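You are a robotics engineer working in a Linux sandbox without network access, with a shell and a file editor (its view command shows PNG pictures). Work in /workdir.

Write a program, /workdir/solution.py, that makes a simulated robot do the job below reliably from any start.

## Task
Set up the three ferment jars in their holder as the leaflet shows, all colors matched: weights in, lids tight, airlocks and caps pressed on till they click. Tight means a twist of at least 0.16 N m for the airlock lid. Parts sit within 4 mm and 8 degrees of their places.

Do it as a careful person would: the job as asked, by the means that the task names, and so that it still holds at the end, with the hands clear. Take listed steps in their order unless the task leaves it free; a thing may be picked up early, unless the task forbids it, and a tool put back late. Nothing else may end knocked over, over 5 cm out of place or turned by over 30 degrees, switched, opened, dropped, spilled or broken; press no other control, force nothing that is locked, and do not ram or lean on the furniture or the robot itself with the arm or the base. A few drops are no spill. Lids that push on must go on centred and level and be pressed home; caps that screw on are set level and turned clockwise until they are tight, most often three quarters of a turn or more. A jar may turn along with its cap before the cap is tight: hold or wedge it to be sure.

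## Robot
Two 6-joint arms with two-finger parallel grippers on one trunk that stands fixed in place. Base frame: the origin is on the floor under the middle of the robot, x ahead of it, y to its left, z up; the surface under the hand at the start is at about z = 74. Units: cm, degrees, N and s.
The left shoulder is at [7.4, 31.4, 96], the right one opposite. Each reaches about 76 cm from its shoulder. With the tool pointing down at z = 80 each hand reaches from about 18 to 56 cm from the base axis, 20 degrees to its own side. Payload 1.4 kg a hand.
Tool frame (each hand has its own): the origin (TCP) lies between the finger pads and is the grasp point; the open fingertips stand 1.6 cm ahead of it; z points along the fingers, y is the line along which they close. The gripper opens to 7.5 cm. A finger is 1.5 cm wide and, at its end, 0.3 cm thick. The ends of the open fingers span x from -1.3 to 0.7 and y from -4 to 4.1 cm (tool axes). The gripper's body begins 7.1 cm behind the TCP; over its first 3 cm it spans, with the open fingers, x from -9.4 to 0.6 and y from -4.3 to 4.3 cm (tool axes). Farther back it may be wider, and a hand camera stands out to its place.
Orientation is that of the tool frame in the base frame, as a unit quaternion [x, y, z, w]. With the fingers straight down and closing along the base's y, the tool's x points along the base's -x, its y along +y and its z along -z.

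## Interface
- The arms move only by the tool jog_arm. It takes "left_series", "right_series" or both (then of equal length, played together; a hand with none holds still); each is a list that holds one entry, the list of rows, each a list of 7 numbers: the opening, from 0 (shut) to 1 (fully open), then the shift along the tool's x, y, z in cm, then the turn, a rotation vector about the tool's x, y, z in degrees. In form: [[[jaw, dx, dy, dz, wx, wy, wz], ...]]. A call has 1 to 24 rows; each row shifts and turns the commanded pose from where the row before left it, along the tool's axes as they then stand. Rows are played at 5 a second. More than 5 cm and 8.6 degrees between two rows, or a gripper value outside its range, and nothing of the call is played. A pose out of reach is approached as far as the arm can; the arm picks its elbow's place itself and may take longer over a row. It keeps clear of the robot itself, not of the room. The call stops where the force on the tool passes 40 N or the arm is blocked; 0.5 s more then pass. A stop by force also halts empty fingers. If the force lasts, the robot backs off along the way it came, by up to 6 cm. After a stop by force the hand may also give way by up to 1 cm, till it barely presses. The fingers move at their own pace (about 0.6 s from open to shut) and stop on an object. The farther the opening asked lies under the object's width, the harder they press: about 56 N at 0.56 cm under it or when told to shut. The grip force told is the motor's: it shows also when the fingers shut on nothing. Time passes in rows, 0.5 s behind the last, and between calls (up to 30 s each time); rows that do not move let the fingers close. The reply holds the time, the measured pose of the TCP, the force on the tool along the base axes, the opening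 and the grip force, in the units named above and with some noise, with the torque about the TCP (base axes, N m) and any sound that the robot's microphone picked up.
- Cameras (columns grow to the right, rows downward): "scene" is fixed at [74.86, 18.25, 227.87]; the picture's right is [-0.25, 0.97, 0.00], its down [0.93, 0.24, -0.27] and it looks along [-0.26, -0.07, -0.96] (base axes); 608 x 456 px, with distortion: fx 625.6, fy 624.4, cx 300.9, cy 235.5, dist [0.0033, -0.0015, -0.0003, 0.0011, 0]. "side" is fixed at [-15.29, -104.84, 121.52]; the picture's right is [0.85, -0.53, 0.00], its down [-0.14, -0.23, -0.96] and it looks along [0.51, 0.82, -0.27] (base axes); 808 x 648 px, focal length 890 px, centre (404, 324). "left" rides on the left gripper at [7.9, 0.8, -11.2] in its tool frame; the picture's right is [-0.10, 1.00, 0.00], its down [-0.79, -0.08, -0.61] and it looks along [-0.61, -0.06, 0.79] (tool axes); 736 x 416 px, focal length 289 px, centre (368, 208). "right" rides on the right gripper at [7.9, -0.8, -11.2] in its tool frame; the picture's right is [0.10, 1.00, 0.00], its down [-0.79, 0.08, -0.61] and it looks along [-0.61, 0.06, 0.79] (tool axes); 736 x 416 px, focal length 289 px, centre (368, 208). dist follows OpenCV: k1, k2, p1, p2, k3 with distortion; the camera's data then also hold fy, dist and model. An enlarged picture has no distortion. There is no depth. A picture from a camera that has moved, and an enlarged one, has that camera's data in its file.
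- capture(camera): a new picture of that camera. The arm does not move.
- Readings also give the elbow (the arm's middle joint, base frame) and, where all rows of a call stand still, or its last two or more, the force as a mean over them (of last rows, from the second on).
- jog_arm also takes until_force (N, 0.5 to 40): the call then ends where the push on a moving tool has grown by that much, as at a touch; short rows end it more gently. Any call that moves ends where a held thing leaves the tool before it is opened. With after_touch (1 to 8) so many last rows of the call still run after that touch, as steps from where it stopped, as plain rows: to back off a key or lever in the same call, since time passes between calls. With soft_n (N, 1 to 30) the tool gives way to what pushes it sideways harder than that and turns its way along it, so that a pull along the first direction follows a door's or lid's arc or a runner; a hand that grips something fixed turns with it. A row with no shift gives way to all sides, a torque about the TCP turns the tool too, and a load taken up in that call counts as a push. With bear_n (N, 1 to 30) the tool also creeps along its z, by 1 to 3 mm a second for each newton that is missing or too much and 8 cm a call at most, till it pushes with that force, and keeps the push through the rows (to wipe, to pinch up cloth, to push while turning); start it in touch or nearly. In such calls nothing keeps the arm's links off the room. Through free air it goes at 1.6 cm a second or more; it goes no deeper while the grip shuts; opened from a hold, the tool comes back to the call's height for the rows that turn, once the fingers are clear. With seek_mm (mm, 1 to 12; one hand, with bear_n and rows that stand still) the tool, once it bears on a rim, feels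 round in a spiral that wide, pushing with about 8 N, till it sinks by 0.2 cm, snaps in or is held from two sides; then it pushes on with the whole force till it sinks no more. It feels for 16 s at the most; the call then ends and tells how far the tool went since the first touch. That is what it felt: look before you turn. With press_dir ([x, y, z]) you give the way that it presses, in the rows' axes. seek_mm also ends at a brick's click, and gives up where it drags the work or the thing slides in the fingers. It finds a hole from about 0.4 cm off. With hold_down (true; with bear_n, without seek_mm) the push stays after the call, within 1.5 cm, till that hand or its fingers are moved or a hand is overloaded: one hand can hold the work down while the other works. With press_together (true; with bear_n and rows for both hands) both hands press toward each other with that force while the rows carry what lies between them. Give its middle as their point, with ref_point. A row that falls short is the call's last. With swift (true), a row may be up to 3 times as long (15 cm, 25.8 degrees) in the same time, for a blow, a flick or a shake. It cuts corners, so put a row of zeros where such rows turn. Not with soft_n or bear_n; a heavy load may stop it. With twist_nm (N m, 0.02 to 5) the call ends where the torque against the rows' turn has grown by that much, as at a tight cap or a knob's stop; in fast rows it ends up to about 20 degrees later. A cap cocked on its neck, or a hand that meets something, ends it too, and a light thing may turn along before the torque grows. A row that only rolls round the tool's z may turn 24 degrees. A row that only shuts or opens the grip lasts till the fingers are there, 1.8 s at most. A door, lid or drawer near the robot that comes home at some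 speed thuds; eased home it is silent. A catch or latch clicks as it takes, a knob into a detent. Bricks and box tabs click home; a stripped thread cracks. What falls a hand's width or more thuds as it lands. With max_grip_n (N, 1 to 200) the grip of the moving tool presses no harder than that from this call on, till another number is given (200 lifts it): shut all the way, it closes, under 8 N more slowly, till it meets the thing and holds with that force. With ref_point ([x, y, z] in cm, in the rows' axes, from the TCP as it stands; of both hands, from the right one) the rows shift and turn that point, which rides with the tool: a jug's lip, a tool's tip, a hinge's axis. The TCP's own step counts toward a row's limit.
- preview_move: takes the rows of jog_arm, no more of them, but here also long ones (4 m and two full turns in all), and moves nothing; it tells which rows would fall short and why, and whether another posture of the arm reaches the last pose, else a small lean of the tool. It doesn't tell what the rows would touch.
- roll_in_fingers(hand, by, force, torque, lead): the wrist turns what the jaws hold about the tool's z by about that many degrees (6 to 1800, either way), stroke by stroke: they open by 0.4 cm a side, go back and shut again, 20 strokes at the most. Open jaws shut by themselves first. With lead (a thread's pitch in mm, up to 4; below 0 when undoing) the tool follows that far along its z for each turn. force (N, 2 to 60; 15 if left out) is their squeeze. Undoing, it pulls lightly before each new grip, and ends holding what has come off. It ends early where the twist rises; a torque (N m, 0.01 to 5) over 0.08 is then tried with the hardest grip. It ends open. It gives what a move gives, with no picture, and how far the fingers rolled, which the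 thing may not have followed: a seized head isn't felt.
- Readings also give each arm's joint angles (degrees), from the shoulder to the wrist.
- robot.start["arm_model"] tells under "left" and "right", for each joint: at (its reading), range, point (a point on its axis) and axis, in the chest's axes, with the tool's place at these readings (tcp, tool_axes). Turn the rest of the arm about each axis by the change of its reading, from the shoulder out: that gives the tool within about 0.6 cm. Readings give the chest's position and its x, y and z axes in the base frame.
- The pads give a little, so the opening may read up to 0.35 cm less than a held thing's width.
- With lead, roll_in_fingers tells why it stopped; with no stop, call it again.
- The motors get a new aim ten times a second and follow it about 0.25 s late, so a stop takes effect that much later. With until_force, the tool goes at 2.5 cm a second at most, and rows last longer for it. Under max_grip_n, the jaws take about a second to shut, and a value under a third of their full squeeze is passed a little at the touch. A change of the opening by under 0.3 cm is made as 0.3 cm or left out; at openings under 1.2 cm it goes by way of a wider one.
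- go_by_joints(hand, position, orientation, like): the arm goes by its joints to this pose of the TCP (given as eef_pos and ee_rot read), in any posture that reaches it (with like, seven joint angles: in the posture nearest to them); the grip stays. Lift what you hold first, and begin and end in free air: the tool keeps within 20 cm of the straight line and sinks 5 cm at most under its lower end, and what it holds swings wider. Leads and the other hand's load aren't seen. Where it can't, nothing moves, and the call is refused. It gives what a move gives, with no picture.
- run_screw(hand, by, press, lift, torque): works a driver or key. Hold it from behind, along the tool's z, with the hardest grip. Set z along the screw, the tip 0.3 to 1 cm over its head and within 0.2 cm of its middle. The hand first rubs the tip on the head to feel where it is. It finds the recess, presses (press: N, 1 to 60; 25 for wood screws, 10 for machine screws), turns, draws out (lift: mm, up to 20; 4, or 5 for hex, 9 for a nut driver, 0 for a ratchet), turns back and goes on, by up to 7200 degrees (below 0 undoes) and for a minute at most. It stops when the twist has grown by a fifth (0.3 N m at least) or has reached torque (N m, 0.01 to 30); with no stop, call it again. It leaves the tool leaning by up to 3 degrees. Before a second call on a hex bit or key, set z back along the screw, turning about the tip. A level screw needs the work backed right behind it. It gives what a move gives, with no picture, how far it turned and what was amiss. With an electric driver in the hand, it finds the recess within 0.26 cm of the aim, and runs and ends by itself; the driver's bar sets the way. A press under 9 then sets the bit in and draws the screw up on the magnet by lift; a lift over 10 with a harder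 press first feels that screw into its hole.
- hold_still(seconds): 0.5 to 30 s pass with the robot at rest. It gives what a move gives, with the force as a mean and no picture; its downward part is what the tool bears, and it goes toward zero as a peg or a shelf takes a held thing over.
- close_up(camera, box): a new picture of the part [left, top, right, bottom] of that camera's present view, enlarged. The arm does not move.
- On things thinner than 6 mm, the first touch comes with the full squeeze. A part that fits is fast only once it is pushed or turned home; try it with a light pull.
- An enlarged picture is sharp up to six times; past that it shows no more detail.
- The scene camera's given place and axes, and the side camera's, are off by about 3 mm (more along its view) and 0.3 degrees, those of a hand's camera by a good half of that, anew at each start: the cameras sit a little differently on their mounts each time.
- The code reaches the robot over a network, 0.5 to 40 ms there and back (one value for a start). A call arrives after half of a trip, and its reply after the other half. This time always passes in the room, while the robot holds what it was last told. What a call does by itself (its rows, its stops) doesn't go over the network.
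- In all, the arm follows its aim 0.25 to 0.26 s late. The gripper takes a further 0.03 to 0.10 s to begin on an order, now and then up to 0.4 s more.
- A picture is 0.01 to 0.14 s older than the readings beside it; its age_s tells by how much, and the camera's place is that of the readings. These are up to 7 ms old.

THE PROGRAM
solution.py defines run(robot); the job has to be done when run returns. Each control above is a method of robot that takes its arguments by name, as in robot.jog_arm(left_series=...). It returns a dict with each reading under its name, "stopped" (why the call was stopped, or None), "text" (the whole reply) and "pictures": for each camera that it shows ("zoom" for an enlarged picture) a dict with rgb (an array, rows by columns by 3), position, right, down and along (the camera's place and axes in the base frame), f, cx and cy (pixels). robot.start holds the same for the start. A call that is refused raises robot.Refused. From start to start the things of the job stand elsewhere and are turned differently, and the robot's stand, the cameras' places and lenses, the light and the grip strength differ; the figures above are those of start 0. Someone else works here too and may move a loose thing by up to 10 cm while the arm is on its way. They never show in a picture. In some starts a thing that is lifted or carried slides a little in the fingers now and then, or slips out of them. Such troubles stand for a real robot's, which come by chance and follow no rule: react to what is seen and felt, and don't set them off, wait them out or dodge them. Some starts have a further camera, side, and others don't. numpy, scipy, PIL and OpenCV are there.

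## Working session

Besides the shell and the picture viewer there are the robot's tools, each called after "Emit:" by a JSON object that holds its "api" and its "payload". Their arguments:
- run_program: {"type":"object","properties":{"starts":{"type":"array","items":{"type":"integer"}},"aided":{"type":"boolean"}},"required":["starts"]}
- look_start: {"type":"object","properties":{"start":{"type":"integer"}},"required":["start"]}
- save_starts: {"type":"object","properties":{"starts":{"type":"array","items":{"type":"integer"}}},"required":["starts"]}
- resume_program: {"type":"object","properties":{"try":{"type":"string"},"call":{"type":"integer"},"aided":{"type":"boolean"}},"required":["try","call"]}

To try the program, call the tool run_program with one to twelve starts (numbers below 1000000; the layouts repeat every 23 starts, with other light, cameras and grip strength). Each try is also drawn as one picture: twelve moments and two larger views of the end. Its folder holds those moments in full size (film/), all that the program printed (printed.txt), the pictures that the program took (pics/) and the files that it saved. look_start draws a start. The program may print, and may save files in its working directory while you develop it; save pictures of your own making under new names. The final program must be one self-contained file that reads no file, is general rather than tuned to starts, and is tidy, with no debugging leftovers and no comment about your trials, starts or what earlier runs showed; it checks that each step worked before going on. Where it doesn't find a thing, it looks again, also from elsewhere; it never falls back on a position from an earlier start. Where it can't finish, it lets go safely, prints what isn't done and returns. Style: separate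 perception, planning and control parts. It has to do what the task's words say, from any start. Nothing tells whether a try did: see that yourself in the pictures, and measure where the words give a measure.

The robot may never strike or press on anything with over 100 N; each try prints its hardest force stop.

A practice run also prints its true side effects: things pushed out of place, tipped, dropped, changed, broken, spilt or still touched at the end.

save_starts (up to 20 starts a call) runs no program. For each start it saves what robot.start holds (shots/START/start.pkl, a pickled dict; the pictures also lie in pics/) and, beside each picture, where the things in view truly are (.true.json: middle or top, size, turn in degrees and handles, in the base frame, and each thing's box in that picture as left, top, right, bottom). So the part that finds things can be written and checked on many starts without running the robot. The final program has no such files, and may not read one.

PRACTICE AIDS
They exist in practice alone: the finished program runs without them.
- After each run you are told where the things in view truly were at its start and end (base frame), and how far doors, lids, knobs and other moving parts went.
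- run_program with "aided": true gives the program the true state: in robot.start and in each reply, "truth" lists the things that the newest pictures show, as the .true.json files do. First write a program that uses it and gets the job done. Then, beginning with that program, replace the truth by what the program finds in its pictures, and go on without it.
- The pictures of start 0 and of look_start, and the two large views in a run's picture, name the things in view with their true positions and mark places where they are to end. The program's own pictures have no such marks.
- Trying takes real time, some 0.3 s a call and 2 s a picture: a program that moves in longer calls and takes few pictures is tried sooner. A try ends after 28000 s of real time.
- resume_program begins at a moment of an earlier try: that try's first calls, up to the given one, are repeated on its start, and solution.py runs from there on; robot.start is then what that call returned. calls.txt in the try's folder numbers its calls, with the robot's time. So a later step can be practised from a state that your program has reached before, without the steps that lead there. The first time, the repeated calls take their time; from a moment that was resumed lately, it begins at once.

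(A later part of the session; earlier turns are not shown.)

```bash
cd /workdir; cat src/a_head.py src/b_shapes.py
```

```text
"""Sets up three ferment jars in their holder: jars, weights, lids, airlocks, caps.

Lengths are in cm and forces in N. A pose is a 4x4 matrix, in the base frame unless named otherwise.
"""
import contextlib
import functools
import itertools
from typing import NamedTuple

import cv2
import numpy as np
from scipy.optimize import least_squares
from scipy.spatial import ConvexHull
from scipy.spatial.transform import Rotation

UP = np.array([0.0, 0.0, 1.0])
DEG = np.pi / 180


# ======================================================================================
# Geometry
# ======================================================================================

def unit(v):
    v = np.asarray(v, float)
    return v / (np.sqrt((v * v).sum(-1, keepdims=True)) + 1e-12)


def rot(vector):
    return cv2.Rodrigues(np.asarray(vector, float))[0]


def rotvec(matrix):
    return Rotation.from_matrix(matrix[:3, :3]).as_rotvec()


def pose(position=(0, 0, 0), rotation=None):
    T = np.eye(4)
    T[:3, 3] = position
    if rotation is not None:
        T[:3, :3] = rotation
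    return T


def inv(T):
    return pose(-T[:3, :3].T @ T[:3, 3], T[:3, :3].T)


def apply(T, points):
    return np.asarray(points, float) @ T[:3, :3].T + T[:3, 3]


def shifted(T, shift):
    return pose(T[:3, 3] + shift, T[:3, :3])


def turned(T, vector, about):
    """T turned by a rotation vector about a point."""
    R = rot(vector)
    return pose(about + R @ (T[:3, 3] - about), R @ T[:3, :3])


def difference(A, B):
    """Shift and rotation vector that lead from pose B to pose A."""
    return np.r_[A[:3, 3] - B[:3, 3], rotvec(A[:3, :3] @ B[:3, :3].T)]


def stepped(T, step):
    return pose(T[:3, 3] + step[:3], rot(step[3:]) @ T[:3, :3])


def turn_between(a, b):
    """The shortest rotation vector that takes direction a to direction b."""
    axis = np.cross(unit(a), unit(b))
    return unit(axis) * np.arctan2(np.linalg.norm(axis), unit(a) @ unit(b))


def angle_between(a, b):
    return np.arccos(np.clip(unit(a) @ unit(b), -1, 1))


def wrap(angle, period=2 * np.pi):
    return (angle + period / 2) % period - period / 2


def heading(v):
    return np.arctan2(v[1], v[0])


def level(angle):
    return np.array([np.cos(angle), np.sin(angle), 0.0])


# ======================================================================================
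# Shapes of the parts and of the gripper
# ======================================================================================

def section(z, half, corner, normals):
    """Points of a rounded square (a circle if corner == half) that face these directions."""
    n = np.c_[np.cos(normals), np.sin(normals)]
    return np.c_[(half - corner) * np.sign(n) + corner * n, np.full(len(n), z)]


def outline(z, half, corner=None, count=48):
    angles = (np.arange(count) + 0.5) * 2 * np.pi / count
    return section(z, half, half if corner is None else corner, angles)


def rectangle(z, half_x, half_y, corner):
    points = outline(z, half_y, corner, 16)
    points[:, 0] += np.sign(points[:, 0]) * (half_x - half_y)
    return points


def box(low, high):
    return np.array(list(itertools.product(*zip(low, high))), float)


class Convex:
    """The convex hull of some points."""

    def __init__(self, points):
        self.points = np.asarray(points, float)
        planes = np.unique(ConvexHull(self.points).equations.round(5), axis=0)
        self.normals, self.offsets = planes[:, :3], planes[:, 3]
        self.centre = self.points.mean(0)
        self.radius = np.linalg.norm(self.points - self.centre, axis=1).max()

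    def distance(self, points):
        """A lower bound of the distance from the hull, negative inside."""
        return (self.normals @ points.T + self.offsets[:, None]).max(0)

    def hides(self, eye, points, margin):
        """Which points have the hull, grown by margin, between themselves and the eye."""
        rays, towards = points - eye, self.centre - eye
        hidden = (rays @ towards) ** 2 > (towards @ towards - (self.radius + 0.5) ** 2) * (rays * rays).sum(1)
        if hidden.any():
            start = self.normals @ eye + self.offsets - margin
            slope = self.normals @ rays[hidden].T + 1e-9
            t = -start[:, None] / slope
            hidden[hidden] = np.where(slope < 0, t, 0).max(0) < np.where(slope > 0, t, 1).min(0).clip(max=1)
        return hidden


def along_line(line, spacing, *more):
    """Rows of point and tangent, evenly spaced along a polyline, with more columns behind them."""
    steps = np.diff(line, axis=0)
    lengths = np.sqrt((steps * steps).sum(1))
    along = np.cumsum(lengths) - lengths
    count = max(1, int(lengths.sum() / spacing))
    at = (np.arange(count) + 0.5) * lengths.sum() / count
    index = np.searchsorted(along, at) - 1
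    tangents = steps[index] / lengths[index, None]
    return np.column_stack([line[index] + tangents * (at - along[index])[:, None], tangents, np.tile(more, (count, 1))])


class Shape:
    """A rigid body: the edges that a camera can see on it, and the room that it takes up."""

    def __init__(self):
        self.curves = []      # (closed polyline, weight, weight as an outline, slopes of the faces beside it)
        self.walls = []       # (lower rim, upper rim, normals, weight): they show as silhouettes
        self.opaque = []
        self.hulls = []
        self.paints = []      # (points, paint): convex regions of one colour

    def extent(self):
        return np.vstack([hull.points for hull in self.hulls])

    def corners(self):
        return box(self.extent.min(0), self.extent.max(0))

    def radius(self):
        return np.abs(self.extent[:, :2]).max()

    def reach(self):
        return np.linalg.norm(self.extent, axis=1).max()

    def middle(self):
        return np.array([0, 0, self.extent[:, 2].max() / 2])

    def skin(self):
        return np.vstack([surface_points(hull, 0.45) for hull in self.hulls])

    def coat(self):
        """Points on the surfaces that bear the thing's own colour."""
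        return np.vstack([surface_points(Convex(points), 0.6) for points, paint in self.paints if paint == 'own'])

    def covers(self):
        """The convex regions whose colours could be taken for those of another thing."""
        return [hull.points for hull in self.opaque] if self.walls else [points for points, _ in self.paints]

    def curve(self, points, weight=1.0, as_outline=0.0, slopes=(0.0, 0.0)):
        self.curves.append((np.asarray(points, float), weight, max(weight, as_outline), *slopes))

    def solid(self, points, opaque=True):
        self.hulls.append(Convex(points))
        if opaque:
            self.opaque.append(self.hulls[-1])

    def loft(self, sections, weight=1.0, crease=0.3, opaque=True, paint=None):
        """Adds a convex stack of sections, each (z, half width[, corner radius]).

        weight tells how clearly its outline shows, crease the same for the rims inside the outline.
        """
        sections = [(s[0], s[1], s[-1]) for s in sections]
        rises = np.diff(np.array(sections)[:, :2], axis=0)
        slopes = np.r_[-np.pi / 2, np.arctan2(-rises[:, 1], rises[:, 0]), np.pi / 2]
        for i, (s, faint) in enumerate(zip(sections, np.broadcast_to(crease, len(sections)))):
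            self.curve(outline(*s), faint, weight * opaque, slopes[i:i + 2])
        angles = (np.arange(360) + 0.5) * DEG
        rims = [section(*s, angles) for s in sections]
        around = np.c_[-np.sin(angles), np.cos(angles), np.zeros(360)]
        self.walls += [(low, high, np.cross(around, high - low), weight) for low, high in zip(rims, rims[1:])]
        self.solid(np.vstack([outline(*s, count=24) for s in sections]), opaque)
        if paint:
            self.paints.append((self.hulls[-1].points, paint))

    @functools.cache
    def creases(self, spacing):
        return np.vstack([along_line(np.vstack([line, line[:1]]), spacing, *more) for line, *more in self.curves])

    def edges(self, eye, spacing):
        """Points, tangents and weights along the edges as seen from eye, in the shape's frame."""
        rims = self.creases(spacing)
        ray, slopes = eye - rims[:, :3], rims[:, 8:]
        outward = ray[:, :1] * rims[:, 4:5] - ray[:, 1:2] * rims[:, 3:4]
        facing = np.cos(slopes) * outward + np.sin(slopes) * ray[:, 2:] > 0
        rows = [np.c_[rims[:, :6], np.where(facing[:, 0] == facing[:, 1], rims[:, 6], rims[:, 7])]]
        for low, high, normals, weight in self.walls:
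            facing = (normals * (eye - low)).sum(1) > 0
            rows += [along_line(np.array([low[i], high[i]]), spacing, weight) for i in np.flatnonzero(facing != np.roll(facing, 1))]
        rows = np.vstack(rows)
        rows = rows[~self.hides(eye, rows[:, :3], -0.02)]
        return rows[:, :3], rows[:, 3:6], rows[:, 6]

    def hides(self, eye, points, margin):
        hidden = np.zeros(len(points), bool)
        for hull in self.opaque:
            hidden |= hull.hides(eye, points, margin)
        return hidden


class Group:
    """Things that are fixed to each other, as one shape in the frame of the first."""

    def __init__(self, things):
        self.members = [(thing.shape, inv(things[0].T) @ thing.T) for thing in things]

    def edges(self, eye, spacing):
        found = []
        for shape, T in self.members:
            points, tangents, weights = shape.edges(apply(inv(T), eye), spacing)
            points, seen = apply(T, points), np.ones(len(points), bool)
            for other, O in self.members:
                if O is not T:
                    seen &= ~other.hides(apply(inv(O), eye), apply(inv(O), points), 0.03)
            found.append((points[seen], tangents[seen] @ T[:3, :3].T, weights[seen]))
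        return [np.concatenate(column) for column in zip(*found)]


TABLE = 74.0
TRAY_HEIGHT = 0.8
HOLDER_SIZE = (29.0, 11.0, 1.8)
POCKET_PITCH, POCKET_OFFSET, POCKET_FLOOR, POCKET_HALF = 9.6, 1.2, 0.4, 2.98
LABEL_OFFSET = -3.86
BOARD_SIZES = {'holder': HOLDER_SIZE, 'jar tray': (20.0, 26.0, TRAY_HEIGHT), 'parts tray': (22.0, 26.0, TRAY_HEIGHT)}
STANDS, STAND_SEAT = ((8, -9), (8, 0), (8, 9)), 1.2


def holder_shape(floor=POCKET_FLOOR, half=POCKET_HALF, pitch=POCKET_PITCH, off=POCKET_OFFSET, corner=0.76, lab=LABEL_OFFSET, lx=3.13, ly=0.96, oc=0.8):
    shape = Shape()
    x, y, top = HOLDER_SIZE[0] / 2, HOLDER_SIZE[1] / 2, HOLDER_SIZE[2]
    shape.curve(rectangle(top, x, y, oc))
    shape.curve(rectangle(0, x, y, oc), 0.3)
    for k in (-1, 0, 1):
        shape.curve(outline(top, half, corner) + (k * pitch, off, 0))
        shape.curve(outline(floor, half, corner) + (k * pitch, off, 0), 0.3)
        shape.curve(rectangle(top, lx, ly, 0.01) + (k * pitch, lab, 0), 1.5)
        shape.paints.append((shape.curves[-1][0], 'label'))
    shape.solid(box((-x + 0.3, -y, 0), (x - 0.3, off - half, top)))
    shape.solid(box((-x + 0.3, off + half, 0), (x - 0.3, y, top)))
    for left, right in ((-x, -pitch - half), (-pitch + half, -half), (half, pitch - half), (pitch + half, x)):
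        shape.solid(box((left, -y + 0.3, 0), (right, y - 0.3, top)))
    return shape


def lid_shape(r=2.92, h=1.64, g=1.1, top=2.6, ch=0.15):
    shape = Shape()
    shape.loft([(0, r), (h - ch, r), (h, r - ch)], paint='own')
    shape.loft([(h, g), (top, g)], crease=0.15, paint='black')
    return shape


def cap_shape(r=1.95, h=1.33, ch=0.15, cw=0.15):
    shape = Shape()
    shape.loft([(0, r), (h - ch, r), (h, r - cw)], paint='own')
    return shape


def weight_shape(r=2.1, h=1.2, ch=0.2, lc=0.2, k=0.7, top=2.9, kc=0.2):
    shape = Shape()
    shape.loft([(0, r - lc), (lc, r), (h - ch, r), (h, r - ch)], paint='own')
    shape.loft([(h, k), (top - kc, k), (top, k - kc)], paint='own')
    return shape


def airlock_shape(tip=0.3, taper=0.3, stem=0.5, sl=1.38, sh=0.9, cone=2.1, base=3.6, r=1.62, rt=1.6, top=7.03):
    shape = Shape()
    shape.loft([(base, rt), (top, rt)], 0.6, (0, 0.3), paint='clear')
    shape.loft([(0, tip), (taper, stem), (sl, stem)], crease=0.2, paint='own')
    shape.loft([(sl, sh), (cone, r), (base, r)], crease=(0.3, 0.5, 1), paint='own')
    return shape


def jar_shape(half=2.93, corner=1.18, b0=4.08, b1=6.1, c0=0.54, c1=7.5, ch=2.66, cc=1.09, sh=8.42, neck=2.6, n0=8.8, inner=2.41, top=10.8, gh=2.92, g0=0.1):
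    shape = Shape()
    shape.loft([(b0, half, corner), (b1, half, corner)], 1.5, 1.5, paint='own')
    shape.loft([(c0, ch, cc), (c1, ch, cc)], 0.8, 0.5)
    shape.paints.append((np.vstack([outline(z, ch, cc, 16) for z in (b0, c1)]), 'own'))
    shape.loft([(g0, gh, corner), (sh, gh, corner)], 0.4, (0.2, 0.1), opaque=False)
    shape.loft([(n0, neck), (top - 0.1, neck)], 0.7, (0.2, 0.3), opaque=False)
    shape.hulls.pop()
    for k in range(8):
        angles = (k + np.array([0, 0.5, 1])) * np.pi / 4
        shape.solid([r * level(a) + z * UP for r in (inner + 0.1, neck) for a in angles for z in (sh, top)], False)
    shape.curve(outline(top, inner), 0.2)
    return shape


def tray_shape(half_x, half_y, stands=()):
    shape = Shape()
    shape.curve(rectangle(TRAY_HEIGHT, half_x, half_y, 1.0))
    shape.curve(rectangle(0, half_x, half_y, 1.0), 0.3)
    shape.solid(np.vstack([rectangle(z, half_x, half_y, 1.0) for z in (0, TRAY_HEIGHT)]), False)
    shape.solid(np.vstack([rectangle(z, half_x, half_y, 1.0) for z in (0, TRAY_HEIGHT / 2)]))
    for x, y in stands:
        shape.curve(rectangle(2.4, 1.3, 1.3, 0.01) + (x, y, 0), 0.5)
        shape.curve(outline(2.4, 0.55) + (x, y, 0))
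        shape.solid(box((x - 1.3, y - 1.3, TRAY_HEIGHT), (x + 1.3, y + 1.3, 2.4)))
        shape.paints.append((shape.hulls[-1].points, 'wood'))
    return shape


def leaflet_shape():
    """The leaflet on its easel. Its foot runs along y, and it leans back towards x."""
    shape = Shape()
    shape.solid([(x, y, z) for x, z in ((0, 0), (15, 26), (20, 0)) for y in (-21, 21)])
    shape.curve([(0, -21, 0.1), (0, 21, 0.1), (15, 21, 26), (15, -21, 26)])
    shape.paints.append((box((0, -21, 0), (1, 21, 1)) @ [[14, 0, 24.3], [0, 1, 0], [0, 0, 0]] + (0.9, 0, 1.6), 'print'))
    return shape


@functools.lru_cache(64)
def gripper_shape(width):
    """The hand in its tool frame, with the fingers that far apart."""
    shape = Shape()
    tip = [(0.7, 1.6, 0, 0.25), (-0.9, 1.6, 0, 0.25), (0.7, -2.0, 0.1, 0.9), (-4.5, -2.0, 0.1, 0.9)]
    root = tip[2:] + [(-9.6, -4.4, 0.2, 1.6), (-9.6, -5.6, 0.2, 2.3), (0.7, -5.6, 0.2, 2.4), (0.7, -7.1, 0.2, 2.4)]
    for side in (-1, 1):
        for piece in (tip, root):
            shape.solid([(x, side * (width / 2 + y), z) for x, z, *faces in piece for y in faces])
    shape.solid(box((-9.4, -4.3, -9.5), (0.7, 4.3, -6.4)))
    shape.solid(box((-9.0, -2.9, -20.0), (-1.5, 2.9, -9.5)))
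    return shape


def surface_points(hull, spacing):
    """Points all over a convex hull, about spacing apart."""
    points = []
    for a, b, c in hull.points[ConvexHull(hull.points).simplices]:
        n = int(max(np.linalg.norm(b - a), np.linalg.norm(c - a), np.linalg.norm(c - b)) / spacing * 2) + 1
        i, j = np.triu_indices(n + 1)
        points.append(a + np.outer(i, b - a) / n + np.outer(n - j, c - a) / n)
    points = np.vstack(points)
    points = points[np.argsort(-np.linalg.norm(points - hull.centre, axis=1))]
    return points[np.unique(np.round(points / spacing) @ (1, 1e3, 1e6), return_index=True)[1]]
```

```bash
cd /workdir; cat src/c_vision.py src/d_detect.py
```

```text
# ======================================================================================
# Perception: pictures and the fit of a shape to their edges
# ======================================================================================

class View:
    """A picture with its camera. blockers lists (shape, pose) of what may hide things in it."""

    def __init__(self, picture, camera=None, blockers=()):
        self.rgb = picture['rgb']
        self.size = self.rgb.shape[1::-1]
        self.focal = np.array([picture['f'], picture.get('fy', picture['f'])], float)
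        self.centre = np.array([picture['cx'], picture['cy']], float) - 0.5
        if camera is None:
            u, _, vt = np.linalg.svd(np.column_stack([picture[k] for k in ('right', 'down', 'along')]))
            camera = pose(picture['position'], u @ vt)
        self.camera = camera
        self.blockers = list(blockers)
        self._features = {}

    @property
    def eye(self):
        return self.camera[:3, 3]

    def depth(self, points):
        return (points - self.eye) @ self.camera[:3, 2]

    def project(self, points):
        R = self.camera[:3, :3]
        x, y, z = R.T @ np.reshape(points, (-1, 3)).T - (self.eye @ R)[:, None]
        z = np.maximum(z, 0.1)
        pixels = np.stack([x / z * self.focal[0] + self.centre[0], y / z * self.focal[1] + self.centre[1]], -1)
        return pixels.reshape(np.shape(points)[:-1] + (2,))

    def rays(self, pixels):
        flat = (np.asarray(pixels, float) - self.centre) / self.focal
        return unit(np.concatenate([flat, np.ones_like(flat[..., :1])], -1) @ self.camera[:3, :3].T)

    def on_plane(self, pixels, z):
        rays = self.rays(pixels)
        return self.eye + rays * (z - self.eye[2]) / np.minimum(rays[..., 2:], -1e-3)

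    def scale(self, point):
        """Pixels per cm at that point."""
        return self.focal[0] / max(self.depth(point), 1.0)

    def shows(self, points, border=2, margin=0.15):
        pixels = self.project(points)
        seen = ((pixels > border) & (pixels < np.array(self.size) - 1 - border)).all(-1) & (self.depth(points) > 2)
        rays = unit(points - self.eye)
        for shape, T in self.blockers:
            towards = T[:3, 3] - self.eye
            if ((rays @ towards) ** 2 > towards @ towards - (shape.reach + 0.5) ** 2).any():
                seen &= ~shape.hides(-towards @ T[:3, :3], (points - T[:3, 3]) @ T[:3, :3], margin)
        return seen

    def features(self, blur):
        """Brightness and two colour ratios, all logarithmic, so that shade changes only the first."""
        blur = round(blur, 1)
        if blur not in self._features:
            r, g, b = np.log(cv2.GaussianBlur(self.rgb.astype(np.float32), (0, 0), blur) + 18).transpose(2, 0, 1)
            self._features[blur] = np.dstack([(r + g + b) / 3 * 0.6, (r - g) * 1.6, (g - b) * 1.2])
        return self._features[blur]


def sample(image, pixels):
    pixels = pixels.astype(np.float32)
    return cv2.remap(image, pixels[..., 0], pixels[..., 1], cv2.INTER_LINEAR, borderMode=cv2.BORDER_REPLICATE)


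def seen_edges(view, shape, T, spacing):
    """The visible edge points of a shape, with their pixels, normals in the picture and weights."""
    points, tangents, weights = shape.edges(apply(inv(T), view.eye), spacing)
    points, tangents = apply(T, points), tangents @ T[:3, :3].T
    seen = view.shows(points)
    points, tangents, weights = points[seen], tangents[seen], weights[seen]
    pixels = view.project(points)
    run = view.project(points + 0.01 * tangents) - pixels
    length = np.linalg.norm(run, axis=1) * 100 * view.depth(points) / view.focal[0]
    return points, pixels, unit(run) @ [[0, 1], [-1, 0]], weights * np.minimum(length, 1)


def edge_profiles(view, pixels, normals, reach, step):
    """How much of an edge there is along each normal, within reach steps of the pixel."""
    offsets = np.arange(-reach - 1, reach + 2) * step
    image = view.features(max(0.7, 0.7 * step))
    line = pixels[:, None] + offsets[None, :, None] * normals[:, None]
    aside = (normals @ [[0, 1], [-1, 0]])[:, None] * 1.5 * step
    values = sum(sample(image, line + k * aside) for k in (-1, 0, 1)) / 3
    return offsets[1:-1], np.linalg.norm(values[:, 2:] - values[:, :-2], axis=-1)


def edge_peaks(offsets, strength):
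    """The local maxima of the profiles: their exact offsets and a saturating measure of their height."""
    before, here, after = strength[:, :-2], strength[:, 1:-1], strength[:, 2:]
    peak = (here >= before) & (here > after)
    shift = 0.5 * (before - after) / np.minimum(before - 2 * here + after, -1e-6)
    at = offsets[1:-1] + np.where(peak, shift, 0) * (offsets[1] - offsets[0])
    return at, peak * here ** 2 / (here ** 2 + 0.08 ** 2)


def pixel_jacobian(view, points, normals, centre):
    """How far each point moves along its normal for a small shift and turn about centre."""
    R = view.camera[:3, :3]
    local = (points - view.eye) @ R
    n = normals * view.focal / local[:, 2:]
    direction = np.c_[n, -(n * local[:, :2]).sum(1) / local[:, 2]] @ R.T
    return np.c_[direction, np.cross(points - centre, direction)]


def spread(shift, turn, axes=None):
    """The information matrix of a pose known to these standard deviations (cm, degrees) along axes."""
    axes = np.eye(3) if axes is None else axes
    frame = np.kron(np.eye(2), axes)
    deviation = np.r_[np.broadcast_to(shift, 3), np.broadcast_to(turn, 3) * DEG]
    return frame @ np.diag(deviation ** -2.0) @ frame.T


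def surprise(T, mean, information):
    off = difference(T, mean)
    return off @ information @ off


class Fit:
    """A fitted pose, what the picture alone tells of it, and how much of the outline was found."""

    def __init__(self, T, information=np.zeros((6, 6)), score=0.0, length=0.0, surprise=0.0):
        self.T, self.information, self.score, self.length, self.surprise = T, information, score, length, surprise
        self.merit = score - 0.004 * surprise


class EdgeMatch:
    """The edges that one picture has near those of a shape, looked for at a sharpness of width cm."""

    def __init__(self, view, shape, T, width, spacing):
        self.view, self.spacing = view, spacing
        points, self.pixels, self.normals, self.weights = seen_edges(view, shape, T, spacing)
        self.local = apply(inv(T), points)
        scale = view.scale(T[:3, 3])
        self.width = max(width * scale, 0.8)
        self.noise = max(self.width, 0.03 * scale) ** 2 * max(1.0, 1.0 / spacing)
        if len(points):
            step = max(0.64, 0.012 * scale, self.width / 3)
            reach = int(3 * self.width / step) + 2
            self.at, self.height = edge_peaks(*edge_profiles(view, self.pixels, self.normals, reach, step))

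    def pull(self, T):
        """The information that these edges give on the pose, their pull on it, and the length of them found."""
        points = apply(T, self.local)
        gaps = self.at - ((self.view.project(points) - self.pixels) * self.normals).sum(1)[:, None]
        match = self.height * np.exp(-0.5 * (gaps / self.width) ** 2)
        total = match.sum(1)
        J = pixel_jacobian(self.view, points, self.normals, T[:3, 3])
        weighted = J.T * self.weights * total / (total + 0.15) / self.noise
        return weighted @ J, weighted @ ((match * gaps).sum(1) / (total + 1e-9)), self.weights @ match.max(1) * self.spacing


def fit_pose(views, shape, start, information, mean=None, slack=0.3, spacing=0.2):
    """Moves the shape from start, by about slack cm at the most, till its edges lie on the pictures'."""
    T, mean = start, start if mean is None else mean
    finest = max(0.8 / max(view.scale(T[:3, 3]) for view in views), 0.015)
    count = int(np.clip(np.log(slack / finest) / np.log(1.6), 1, 8)) + 1
    for width in np.geomspace(max(slack, finest), finest, count):
        matches = [match for match in (EdgeMatch(view, shape, T, width, spacing) for view in views) if len(match.local) >= 8]
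        if not matches:
            return Fit(T)
        for _ in range(4):
            measured, pull, found = (sum(terms) for terms in zip(*(match.pull(T) for match in matches)))
            T = stepped(T, np.linalg.solve(measured + information, pull + information @ difference(mean, T)))
    length = sum(match.weights.sum() for match in matches) * spacing
    return Fit(T, measured, found / length, length, surprise(T, mean, information))


def transport(offset):
    """Takes a small shift and turn about one point to the same motion about a point offset from it."""
    A = np.eye(6)
    A[:3, 3:] = np.cross(np.eye(3), offset).T
    return A


def search_pose(views, shape, mean, information, spacing=0.2, tries=3, count=1500):
    """Fits the shape from the most promising of many poses drawn from what is known of it."""
    draws = np.random.default_rng(0).normal(size=(count, 6)) @ np.linalg.cholesky(np.linalg.inv(information)).T
    draws = np.vstack([np.zeros(6), 1.3 * draws])
    turns = Rotation.from_rotvec(draws[:, 3:]).as_matrix().transpose(0, 2, 1)
    promise, shifts, slack = 0, [], 0
    for view in views:
        points, pixels, normals, weights = seen_edges(view, shape, mean, 2 * spacing)
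        if len(points) < 8:
            continue
        pick = np.linspace(0, len(points) - 1, min(len(points), 60 + 100 // len(views))).astype(int)
        at = view.project((points[pick] - mean[:3, 3]) @ turns + (mean[:3, 3] + draws[:, :3])[:, None])
        scale = view.scale(mean[:3, 3])
        shifts.append(((at - pixels[pick]) * normals[pick]).sum(-1) / scale)
        step = float(np.clip(shifts[-1].std() / 7, max(1 / scale, 0.05), max(1.5 / scale, 0.3)))
        image, across = view.features(0.8 * step * scale), normals[pick] * step * scale
        change = ((sample(image, at + across) - sample(image, at - across)) ** 2).sum(-1)
        promise = promise + change / (change + 0.15 ** 2) @ weights[pick] * len(points) / len(pick)
        slack = max(slack, 1.5 * step)
    if not shifts:
        return Fit(mean)
    shifts, starts = np.hstack(shifts), []
    for i in np.argsort(-promise)[:60]:
        if len(starts) < tries and all(np.abs(shifts[i] - shifts[j]).mean() > slack for j in starts):
            starts.append(i)
    fits = [fit_pose(views, shape, stepped(mean, draws[i]), information, mean, slack, spacing) for i in starts]
    return max(fits, key=lambda fit: fit.merit)


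# ======================================================================================
# Perception: finding things by their colours
# ======================================================================================

TABLE_COLOUR = np.array([0.93, 1.0, 0.89])
TABLE_AREA = ((16.0, -62.0), (84.0, 76.0))


def table_grid(low, high, z, step):
    x, y = (np.arange(a, b + step / 2, step) for a, b in zip(low, high))
    return np.dstack([*np.meshgrid(x, y), np.full((len(y), len(x)), z)])


def colour_balance(views):
    """The gains of red, green and blue that give the table its true colour in one camera's pictures."""
    grid = table_grid((20, -35), (60, 55), TABLE, 1.5).reshape(-1, 3)
    colours = np.vstack([sample(v.rgb, v.project(grid)[None])[0][v.shows(grid)] for v in views]) + 1.0
    ratios = colours / colours[:, 1:2] / TABLE_COLOUR
    table = (np.abs(ratios - 1).max(1) < 0.17) & (colours[:, 1] > 50)
    return 1 / np.median(ratios[table], axis=0) if table.sum() > 30 else np.ones(3)


def ramp(x, low, high):
    return np.clip((x - low) / (high - low), 0, 1)


def paint_maps(rgb):
    """For each paint, how much each pixel looks like it, from 0 to 1."""
    hue, saturation, value = cv2.split(cv2.cvtColor(rgb, cv2.COLOR_RGB2HSV))
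    pale = saturation - 0.28 * ramp(value, 130, 45)

    def tint(hues, saturations, saturation=saturation):
        around = (hue - hues[0]) % 360 + hues[0]
        fits = np.minimum(ramp(around, *hues[:2]), ramp(around, hues[3], hues[2]))
        return np.minimum(fits, ramp(saturation, *saturations))

    table = tint((55, 70, 150, 175), (0.0, 0.04)) * ramp(pale, 0.3, 0.2)
    vivid = ramp(saturation + 0.001 * (value - 180) - 0.012 * (hue - 30), 0.62, 0.72)
    glaring = ramp(value, 215, 240) * ramp(hue, 35, 32)
    orange = tint((4, 12, 36, 40), (0.36, 0.44)) * np.maximum(vivid, glaring)
    bluish = ramp((0.8 * rgb[..., 0] + rgb[..., 2]) / (rgb[..., 1] + 0.1), 1.62, 1.665)
    maps = {
        'green': tint((74, 86, 130, 145), (0.2, 0.3), pale), 'green jar': tint((44, 52, 130, 145), (0.18, 0.28), pale),
        'purple': tint((280, 300, 350, 362), (0.13, 0.22)), 'purple jar': tint((280, 300, 368, 378), (0.2, 0.35)),
        'orange': orange, 'orange jar': np.maximum(orange, tint((4, 12, 24, 28), (0.45, 0.58))),
        'blue': np.maximum(tint((135, 165, 220, 250), (0.03, 0.07)) * bluish, 0.45 * ramp(pale, 0.06, 0.0)),
        'clear': ramp(saturation, 0.45, 0.33) * (1 - 0.6 * table * ramp(saturation, 0.05, 0.1)),
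        'wood': tint((8, 16, 46, 54), (0.28, 0.4)),
        'table': tint((55, 70, 190, 205), (0.0, 0.04)) * ramp(pale, 0.34, 0.24),
        'white': ramp(saturation, 0.33, 0.25) * ramp(value, 70, 110) * (1 - table),
    }
    for paint in maps:
        lit = ramp(value, 40, 80) if paint.startswith('orange') else ramp(value, 14, 32)
        maps[paint] = 0.35 + (maps[paint] - 0.35) * lit
    return {**maps, 'black': ramp(value, 110, 70) * ramp(saturation * value, 45, 25)}


def silhouette(points, to_pixels, image, value):
    corners = cv2.convexHull(np.round(np.clip(to_pixels(points), -2000, 4000) * 16).astype(np.int32))
    cv2.fillConvexPoly(image, corners, value, shift=4)


class Sight:
    """The paints that one shot shows, and which of its pixels are not yet accounted for."""

    def __init__(self, shot, gains):
        self.shot = shot
        rgb = cv2.GaussianBlur(shot.view().rgb.astype(np.float32), (0, 0), 0.8)
        self.paints = paint_maps(rgb * gains.astype(np.float32))
        self.account_for(())

    def account_for(self, things):
        self.view = view = self.shot.view()
        regions = [apply(T, hull.points) for shape, T in view.blockers for hull in shape.hulls]
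        regions += [apply(thing.T, points) for thing in things for points in thing.shape.covers]
        mask = np.ones(view.size[::-1], np.float32)
        for points in regions:
            if view.depth(points).min() > 1:
                silhouette(points, view.project, mask, 0)
        self.open = cv2.erode(mask, np.ones((5, 5)))

    def seen_from_above(self, grid, paints):
        """For each paint, on a level grid: +1 where it is seen, -1 where it is not, 0 where hidden."""
        pixels = self.view.project(grid)
        inside = ((pixels > 0) & (pixels < np.array(self.view.size) - 1)).all(-1) & (self.view.depth(grid) > 3)
        weight = (inside * sample(self.open, pixels) * ramp(unit(self.view.eye - grid)[..., 2], 0.3, 0.65)).astype(np.float32)
        return {paint: (2 * sample(self.paints[paint], pixels) - 1) * weight for paint in paints}, weight


def merged_from_above(sights, grid, paints):
    seen = [sight.seen_from_above(grid, paints) for sight in sights]
    total = np.maximum(sum(weight for _, weight in seen), 0.5)
    return {paint: sum(maps[paint] for maps, _ in seen) / total for paint in paints}


def correlate(image, kernel):
    return cv2.filter2D(image, -1, kernel.astype(np.float32), borderType=cv2.BORDER_CONSTANT)


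def find_flat(sights, pattern, z, yaws, taken=(), step=0.7):
    """The best pose for a flat pattern of (low corner, high corner, paint, weight), and its score up to 1."""
    grid = table_grid(*TABLE_AREA, z, step)
    paints = {patch[2] for patch in pattern}
    maps = merged_from_above(sights, grid, paints)
    half = int(max(np.linalg.norm(box(*patch[:2]), axis=1).max() for patch in pattern) / step) + 1
    best = (-np.inf, None)
    for yaw in yaws:
        R = rot(UP * yaw)
        kernels = np.zeros((len(pattern), 2 * half + 1, 2 * half + 1), np.float32)
        for kernel, (low, high, _, weight) in zip(kernels, pattern):
            silhouette(box(low, high), lambda p: p @ R[:2, :2].T / step + half, kernel, 1)
            kernel *= weight / kernel.sum() / sum(abs(patch[3]) for patch in pattern)
        score = sum(correlate(maps[paint], sum(k for k, patch in zip(kernels, pattern) if patch[2] == paint))
                    for paint in paints)
        for T in taken:
            score[np.linalg.norm(grid - T[:3, 3], axis=-1) < 15] = -1
        at = np.unravel_index(score.argmax(), score.shape)
        best = max(best, (score[at], pose((*grid[at][:2], TABLE), R)), key=lambda pair: pair[0])
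    return best[1], best[0]


def board_pattern(x, y):
    """A wooden board with bare table round it."""
    inner = [((-x, -y), (x, 1.5 - y)), ((-x, y - 1.5), (x, y)), ((-x, -y), (1.5 - x, y)), ((x - 1.5, -y), (x, y))]
    outer = [((-x, -y - 2), (x, -y - 0.5)), ((-x, y + 0.5), (x, y + 2)), ((-x - 2, -y), (-x - 0.5, y)), ((x + 0.5, -y), (x + 2, y))]
    return ([((-x, -y), (x, y), 'wood', 2)] + [(*patch, 'wood', 1) for patch in inner]
            + [(*patch, 'table', 1) for patch in outer])


HOLDER_PATTERN = board_pattern(14.5, 5.5) + [
    ((k * POCKET_PITCH - 3, LABEL_OFFSET - 0.9), (k * POCKET_PITCH + 3, LABEL_OFFSET + 0.9), colour, 3)
    for k, colour in zip((-1, 0), ('green', 'purple'))]
LEAFLET_PATTERN = [((0.5, -20), (2.5, 20), 'white', 3), ((-2.5, -20), (-0.5, 20), 'table', 3),
                   ((0.5, -20), (2.5, -17), 'white', 0.5), ((0.5, 17), (2.5, 20), 'white', 0.5),
                   ((0.5, -26), (2, -23), 'white', -0.5), ((0.5, 23), (2, 26), 'white', -0.5)]


def own_paint(thing):
    return 'blue' if thing.kind == 'weight' else thing.colour + ' jar' * (thing.kind == 'jar')


def colour_share(sight, thing, others):
    """How much of the thing's colour shows where it is thought to be; None if that place can't be seen."""
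    view = sight.shot.view(others)
    facing = thing.shape.coat[~thing.shape.hides(apply(inv(thing.T), view.eye), thing.shape.coat, -0.05)]
    points = apply(thing.T, facing)
    seen = view.shows(points, 6, 0.6)
    if seen.sum() < max(12, 0.6 * len(points)) or view.scale(thing.T[:3, 3]) < 6:
        return None
    size = int(0.7 * view.scale(thing.T[:3, 3])) | 1
    paint = cv2.dilate(cv2.blur(sight.paints[own_paint(thing)], (3, 3)), np.ones((size, size)))
    return sample(paint, view.project(points[seen])[None]).mean()


def colour_spots(sights, paint, z, count, holder):
    """The places at that height with the most of a paint that is not yet accounted for."""
    grid = table_grid(*TABLE_AREA, z, 0.5)
    seen = [sight.seen_from_above(grid, [paint]) for sight in sights]
    amount = sum(np.maximum(maps[paint], 0) for maps, _ in seen) / (sum(weight for _, weight in seen) + 1)
    if paint.startswith('orange') and holder.local is not None:
        amount[(np.abs(apply(inv(holder.T), grid)[..., :2]) < np.array(HOLDER_SIZE[:2]) / 2 + 1).all(-1)] *= 0.3
    amount = cv2.GaussianBlur(amount, (0, 0), 2.4) - 0.8 * cv2.GaussianBlur(amount, (0, 0), 8)
    spots = []
    while len(spots) < count and amount.max() > 0.02:
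        spots.append(grid[np.unravel_index(amount.argmax(), amount.shape)])
        amount[np.linalg.norm(grid - spots[-1], axis=-1) < 3.2] = 0
    return spots


def match_paints(sights, thing, poses, spot, reach, step=0.3):
    """Slides the thing from each pose, by up to reach, to where its paints match. Gives (score, pose) for each."""
    own, near = own_paint(thing), int(reach / step)
    half = int((4 + 1.1 * thing.shape.middle[2]) / step)
    grid = table_grid(spot[:2] - (half + near) * step, spot[:2] + (half + near) * step, spot[2], step)
    names = [own if paint == 'own' else paint for _, paint in thing.shape.paints]
    regions = [[apply(T, points) for points, _ in thing.shape.paints] for T in poses]
    total, area = np.zeros((2, len(poses), (2 * near + 1) ** 2))
    for sight in sights:
        maps, weight = sight.seen_from_above(grid, set(names))
        eye = sight.view.eye
        if weight[half:-half, half:-half].max() < 0.1:
            continue

        def to_cells(points):
            flat = eye + (points - eye) * (spot[2] - eye[2]) / np.minimum(points[:, 2:] - eye[2], -1)
            return (flat - spot)[:, :2] / step + half

        def summed(image, masks):
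            used = masks.any(0)
            windows = np.lib.stride_tricks.sliding_window_view(image, used.shape)[:, :, used]
            return masks[:, used].astype(np.float32) @ windows.reshape(total.shape[1], -1).T * step ** 2 * unit(eye - spot)[2]

        drawn = np.zeros((len(poses), 2 * half + 1, 2 * half + 1), np.uint8)
        for image, posed in zip(drawn, regions):
            for points, name in sorted(zip(posed, names), key=lambda pair: -np.linalg.norm(pair[0].mean(0) - eye)):
                silhouette(points, to_cells, image, names.index(name) + 1)
        shares = {name: (drawn == names.index(name) + 1) * (0.4 if name == 'clear' else 1) for name in names}
        around = np.array([cv2.dilate(image, np.ones((5, 5))) > 0 for image in drawn]) & (drawn == 0)
        score = sum(summed(maps[name], share) for name, share in shares.items()) - 0.7 * summed(np.maximum(maps[own], 0), around)
        seen = summed(weight, sum(shares.values()))
        if sight.shot.hand is None:
            seen = seen * ramp(score / (seen + 0.1), -0.6, -0.2)
            score = np.maximum(score, -0.2 * seen)
        total, area = total + score, area + seen
    scores = total / (area + 0.3 * np.pi * thing.shape.radius ** 2)
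    return [(score.max(), shifted(T, (np.r_[divmod(score.argmax(), 2 * near + 1)[::-1], near] - near) * step))
            for T, score in zip(poses, scores)]
```

```bash
cd /workdir; cat exp_full.py devkit.py L; cat showlook.py | head -60; ls runs | tail -8
```

```text
from devkit import *
NAMES={'jar':'ferment jar','weight':'pickling weight','lid':'airlock lid','airlock':'airlock','cap':'airlock cap','holder':'jar holder'}
def tru(thing,T=None):
    at=apply(thing.T if T is None else T,thing.shape.middle)
    c=[t for _,ts in reversed(G.get('recent',[])) for t in ts if t['name']==NAMES[thing.kind] or (thing.kind=='jar' and t['name'].endswith('ferment jar'))]
    return min(c,key=lambda t:round(np.linalg.norm(np.array(t['centre'])-at))) if c else None
def versus(w,part,seat):
    d=apply(part.T,part.shape.middle)-apply(seat,part.shape.middle)
    s='est %s lean %.1f'%(d,angle_between(part.T[:3,2],seat[:3,2])/DEG)
    b=w.below(part); p,q=tru(part),tru(b)
    if p and q:
        B=pose(np.array(q['centre'])-b.shape.middle,rot(UP*heading(b.T[:3,0])))
        if b.kind=='holder': B[:3,:3]=rot(UP*(heading(b.T[:3,0])+wrap(q['yaw']*DEG-heading(b.T[:3,0]),np.pi/2)))
        s+=' TRUE %s tilt %s/%s'%(np.array(p['centre'])-apply(w.seat(part,B),part.shape.middle),p['tilt'],q['tilt'])
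    return s
def err(part):
    p=tru(part) if part.local is not None else None
    return 'est-true %s tilt %.0f/%s'%(apply(part.T,part.shape.middle)-p['centre'],angle_between(part.T[:3,2],UP)/DEG,p['tilt']) if p else ''
traced(Skills,'lower',lambda s,r,arm,goal:'h=%.2f lateral %s F %s'%(r,(arm.T[:2,3]-goal[:2,3]),arm.force))
traced(Skills,'shut',lambda s,r,arm,part,grip,sq:'%s w %.2f grip %s %s'%(part,arm.width,arm.reply[arm.name+'_grip_force'],err(part)))
traced(Skills,'line_up',lambda s,r,arm,slide:versus(s.world,arm.held,r))
traced(Skills,'twist',lambda s,r,arm,c,arc,step,tq:'%.0f of %.0f stiff %s tq %s F %s w %.2f'%(r[0]/DEG,arc/DEG,r[1],arm.torque,arm.force,arm.width))
traced(Arm,'push',lambda s,r,f:'%.0f clicks %d F %s w %.2f at %s'%(f,s.clicks,s.force,s.width,s.T[:3,3]))
traced(Skills,'post_spotter',lambda s,r,arm,part:s.spotter and s.spotter.name)
_mis=lib.misfit
def misfit_(T,seat):
    r=_mis(T,seat); f=sys._getframe(1)
    if f.f_code.co_name=='confirm':
        part=f.f_locals['part']; old=part.T; part.T=T; log('   confirm',part,versus(f.f_locals['self'].world,part,seat)); part.T=old
    return r
lib.misfit=misfit_
def announce(cls,name,show):
    f=getattr(cls,name)
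    def g(self,*a,**k):
        log(show(self,*a,**k)); return f(self,*a,**k)
    setattr(cls,name,g)
announce(Skills,'take_hold',lambda s,arm,part,grip,goal,sq:'HOLD %s %s h%.1f t%.0f at %s'%(part,arm.name,grip.height,grip.tilt,part.T[:3,3]))
announce(Skills,'set_down',lambda s,arm,spot:'SETDOWN %s'%spot[:3,3])
announce(Job,'survey',lambda s,p:'SURVEY missing %s'%[str(t) for t in s.world.missing()][:4])
_fit=Job.fit
def fit_(self,part):
    G['on']=True; checkpoint(self,str(part)); _fit(self,part)
Job.fit=fit_
def pr(*a): log('PRINT',*a); print(*a)
lib.print=pr
def run(robot):
    job,resumed=begin(robot)
    try: job.work()
    except Trouble as t: pr('Giving up',t)
    except Exception: log(traceback.format_exc()); raise
    finally: job.finish()
"""Dev harness: logging of looks, checkpoints, truth."""
import sys, os, pickle, json, time, traceback
sys.path.insert(0,'/workdir')
import lib
from lib import *
np.set_printoptions(precision=2,suppress=True,linewidth=200)
G=dict(robot=None,calls=0,truth={},n=0,clock=0.0,reply=None,all=[])
LOG=open('dev.txt','a',buffering=1) if os.path.basename(os.getcwd())[0].isdigit() else sys.stdout
def log(*a): print('[%d %.0fs]'%(G['calls'],G['clock']),*a,file=LOG)
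class Proxy:
    def __getattr__(self,name):
        if name.startswith('__'): raise AttributeError(name)
        f=getattr(G['robot'],name)
        if not callable(f) or isinstance(f,type): return f
        def call(**k):
            r=f(**k); G['calls']+=1; G['clock']=r.get('clock',G['clock']); G['reply']=r
            if r.get('truth'):
                G['last']=r['truth']; G['recent']=[x for x in G.get('recent',[]) if x[0]>=G['calls']-1]+[(G['calls'],r['truth'])]
            odd={x:str(r[x])[:70] for x in ('stopped','heard') if r.get(x)}
            if odd: log('ODD',name,odd)
            return r
        return call
def sname(sh):
    for k,v in SHAPES.items():
        if v is sh: return k
    return float(2*np.abs(sh.hulls[0].points[:,1]).min())
_search=lib.search_pose
def search(views,shape,mean,information,*a,**k):
    fit=_search(views,shape,mean,information,*a,**k)
    caller=sys._getframe(1).f_code.co_name
    if caller=='measure' or (caller=='calibrate' and G.get('on')):
        tag=sys._getframe(2).f_code.co_name; G['n']+=1
        members=[(sname(s),T) for s,T in shape.members] if isinstance(shape,Group) else [(sname(shape),np.eye(4))]
        pickle.dump(dict(n=G['n'],call=G['calls'],tag=tag,views=[dict(png=cv2.imencode('.jpg',v.rgb,[cv2.IMWRITE_JPEG_QUALITY,97])[1],focal=v.focal,centre=v.centre,camera=v.camera,blockers=[(sname(s),T) for s,T in v.blockers]) for v in views],
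            members=members,mean=mean,information=information,T=fit.T,score=fit.score,truth=G.get('last')),open('looks.pkl','ab'))
        d=difference(fit.T,mean); mid=SHAPES[members[0][0]].middle
        log('   look',G['n'],tag,members[0][0],'x%d'%len(views),'score %.2f len %.0f surp %.1f'%(fit.score,fit.length,fit.surprise),apply(fit.T,mid)-apply(mean,mid),np.round(d[3:]/DEG,1))
    return fit
lib.search_pose=search
def traced(cls,name,show=None):
    f=getattr(cls,name)
    def g(self,*a,**k):
        r=f(self,*a,**k)
        log('  ',name,show(self,r,*a,**k) if show else r); return r
    setattr(cls,name,g)
def checkpoint(job,name):
    pickle.dump((job,G['calls']),open(f'ck_{G["calls"]}.pkl','wb')); log('CHECKPOINT',name)
def begin(robot):
    G['robot']=robot
    if robot.start.get('clock',1)>0:
        import glob
        cfg=json.load(open('/workdir/resume.json')); s=os.getcwd().split('start')[-1]
        job,G['calls']=pickle.load(open(cfg[s],'rb')); G['on']=True
        return job,True
    return Job(Proxy()),False

def true(name,near):
    c=[t for t in G.get('last') or [] if name==t['name'] or (name=='jar' and 'ferment jar' in t['name'])]
    if not c: return None
    t=min(c,key=lambda t:np.linalg.norm(np.array(t['centre'][:2])-near[:2]))
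    return '%s yaw %s tilt %s z %s'%(t['centre'],t['yaw'],t['tilt'],t['foot_top_z'])
START=int(os.getcwd().split('start')[-1]) if 'start' in os.getcwd() else -1
#!/bin/sh
# L run from to [grep -v pattern]
grep -Ev "joints allow|head pan" /workdir/runs/$1/dev.txt | awk -v a=${2:-0} -v b=${3:-99999} '{n=substr($1,2)+0; if(n>=a&&n<=b)print}' | grep -Ev "${4:-XXXX}" | sed -E 's/ +/ /g; s/\[ /[/g; s/ \]/]/g' | cut -c1-190
import sys; sys.path.insert(0,'/workdir')
from tools import *
from lib import *
np.set_printoptions(precision=2,suppress=True,linewidth=200)
def looks(run):
    import glob
    f=open(glob.glob(f'/workdir/runs/{run}/looks.pkl')[0],'rb'); out={}
    while True:
        try: r=pickle.load(f); out[r['n']]=r
        except (EOFError,pickle.UnpicklingError): return out
def shape_of(k): return SHAPES[k] if isinstance(k,str) else gripper_shape(k)
def view_of(r,k=0):
    r=r['views'][k] if 'views' in r else r
    v=View(dict(rgb=cv2.imdecode(r['png'],1),f=r['focal'][0],cx=r['centre'][0]+.5,cy=r['centre'][1]+.5),r['camera'],[(shape_of(k),T) for k,T in r['blockers']]); return v
def body_of(r):
    g=Group([]); g.members=[(SHAPES[k],T) for k,T in r['members']]; return g
def overlay(L,ns,raw=False,k=0):
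    img=None
    for n,c in zip(ns,((0,255,255),(255,255,0),(255,0,255))):
        r=L[n]; v=view_of(r,min(k,len(r.get('views',[0]))-1)); img=v.rgb.copy() if img is None else img
        if not raw: img=draw(v,[(body_of(r),r['T'])],img,c,spacing=max(0.06,3/v.scale(r['T'][:3,3])))
    cv2.putText(img,'%s %s'%(ns,r['tag']),(4,16),0,.5,(255,255,255),1); return img
if __name__=='__main__':
    L=looks(sys.argv[1]); ims=[overlay(L,[int(x) for x in a.rstrip('rs').split('+')],'r' in a,int('s' in a)) for a in sys.argv[2:]]
    mosaic(ims,2,'/workdir/tmp/a.png')
016_start24
016_start27
017_start24
017_start25
017_start27
017_start29
017_start33
017_start35
```

```bash
cd /workdir; ./L 017_start27 330 430 'CHECK|calibrate' | head -70; echo; ./L 017_start24 300 2000 'look|CHECK' | tail -40
```

```text
[330 440s] lower h=0.46 lateral [0.07 -0.05] F [-5.3 0.1 1.4]
[331 440s] look 159 view_seat jar x1 score 0.51 len 41 surp 1.4 [-0.16 0.07 -0.01] [0.3 -0.3 0.2]
[332 440s] look 160 view_seat jar x1 score 0.64 len 48 surp 0.5 [-0.16 0. 0.09] [-0. -0.1 0.1]
[332 440s] look 161 measure_held lid x2 score 0.54 len 30 surp 0.3 [-0.01 0. -0.] [0.7 1.7 0.]
[332 440s] line_up est [0.15 -0.01 1.09] lean 1.0 TRUE [0.1 0. 1.2] tilt 1/0
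[340 447s] look 162 view_seat jar x1 score 0.49 len 40 surp 2.8 [-0.21 -0.14 0.07] [0.2 -0.2 -0.1]
[341 447s] look 163 view_seat jar x1 score 0.61 len 51 surp 0.5 [-0.16 -0.01 0.1] [-0. -0. 0.]
[341 447s] look 164 measure_held lid x2 score 0.56 len 30 surp 0.1 [0.02 -0.01 -0.] [0.1 -0. -0.]
[341 447s] line_up est [0.1 0.12 1.81] lean 1.1 TRUE [0.1 0.1 1.9] tilt 1/0
[348 453s] look 165 view_seat jar x1 score 0.48 len 40 surp 1.3 [-0.17 -0.01 0.03] [0.1 -0.3 0.1]
[349 453s] look 166 view_seat jar x1 score 0.63 len 50 surp 0.5 [-0.14 -0.01 0.1] [-0. -0.1 0.1]
[349 453s] look 167 measure_held lid x2 score 0.52 len 30 surp 0.2 [-0.03 -0. -0.01] [0.3 -0.6 -0.]
[349 453s] line_up est [0.02 0.01 1.55] lean 1.0 TRUE [0. 0. 1.6] tilt 1/0
[353 457s] lower h=-0.05 lateral [0.04 0.01] F [-0.3 -0.3 3.7]
[354 457s] look 168 view_seat jar x1 score 0.53 len 43 surp 0.9 [-0.12 0.03 0.02] [0.2 0.4 -0.1]
[355 457s] look 169 view_seat jar x1 score 0.65 len 47 surp 0.8 [-0.03 -0.03 0.13] [0. 0.2 0.1]
[355 457s] look 170 measure_held lid x2 score 0.57 len 29 surp 0.5 [0.05 0.01 0.01] [-0.1 1.6 0.]
[355 457s] line_up est [0.04 -0.01 0.52] lean 0.4 TRUE [0. 0. 0.6] tilt 1/1
[358 462s] HOLD orange lid left h1.1 t55 at [61.2 13.86 84.5]
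[361 471s] look 171 follow_boards holder x1 score 0.45 len 59 surp 0.7 [0.04 -0.07 -0.04] [-0.1 -0.1 0.1]
[362 471s] look 172 inspect lid x1 score 0.59 len 24 surp 0.3 [0.05 0.01 -0.02] [0.4 -0.6 0.]
[367 478s] shut orange lid w 5.64 grip 36.6 est-true [-0.2 0.41 -0.02] tilt 1/0
[369 482s] ODD jog_arm {'stopped': 'stopped in row 9 (left hand): the torque grew by the amount asked; the'}
[369 482s] twist 50 of 120 stiff True tq [-0.01 -0.07 -0.12] F [-1.8 0.7 -1.1] w 5.64
[375 490s] PRINT orange lid: the fingers closed to 2.1 cm on the orange lid
[378 493s] HOLD orange lid left h1.1 t50 at [61.11 13.83 84.39]
[380 495s] look 173 follow_boards holder x1 score 0.43 len 58 surp 1.5 [0.11 0.03 0.05] [-0.1 -0.1 0.1]
[380 495s] look 174 follow_boards jar tray x1 score 0.72 len 39 surp 4.9 [-0. 0.22 0.21] [0.3 -0.3 0.4]
[381 495s] look 175 inspect lid x1 score 0.56 len 24 surp 1.0 [0.13 0.02 0.03] [1. 0.4 0.]
[387 503s] PRINT orange lid: the fingers closed to 2.1 cm on the orange lid
[389 505s] HOLD orange lid left h1.1 t55 at [61.27 13.91 84.43]
[391 506s] look 176 follow_boards holder x1 score 0.44 len 60 surp 3.2 [-0.04 -0.22 0.01] [-0.1 -0. -0.2]
[392 506s] look 177 inspect lid x1 score 0.61 len 23 surp 0.5 [-0.02 -0.13 0.03] [0.4 -0.2 0.]
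[398 514s] shut orange lid w 5.68 grip 36.5 est-true [-0.24 0.28 0.05] tilt 1/0
[400 520s] twist 119 of 120 stiff False tq [-0.06 -0.03 0.09] F [-7. -0.3 1.] w 5.68
[406 530s] shut orange lid w 5.68 grip 33.7 est-true [-0.31 0.29 -0.02] tilt 0/0
[408 538s] twist 120 of 120 stiff False tq [0. -0.09 0.06] F [-1.7 -0.5 1.2] w 5.68
[414 547s] shut orange lid w 5.68 grip 36.5 est-true [-0.37 0.14 -0.09] tilt 0/0
[416 554s] twist 120 of 120 stiff False tq [0. -0.17 0.08] F [-7.2 -1.4 1.5] w 5.68
[422 564s] shut orange lid w 5.60 grip 36.5 est-true [-0.32 0.3 -0.15] tilt 1/0
[424 567s] ODD jog_arm {'stopped': 'stopped in row 2 (left hand): the held thing left the tool; the comman'}
[424 567s] PRINT orange lid: stopped in row 2 (left hand): the held thing left the tool; the commanded pose is now the measured one
[430 573s] SURVEY missing ['orange lid']
```

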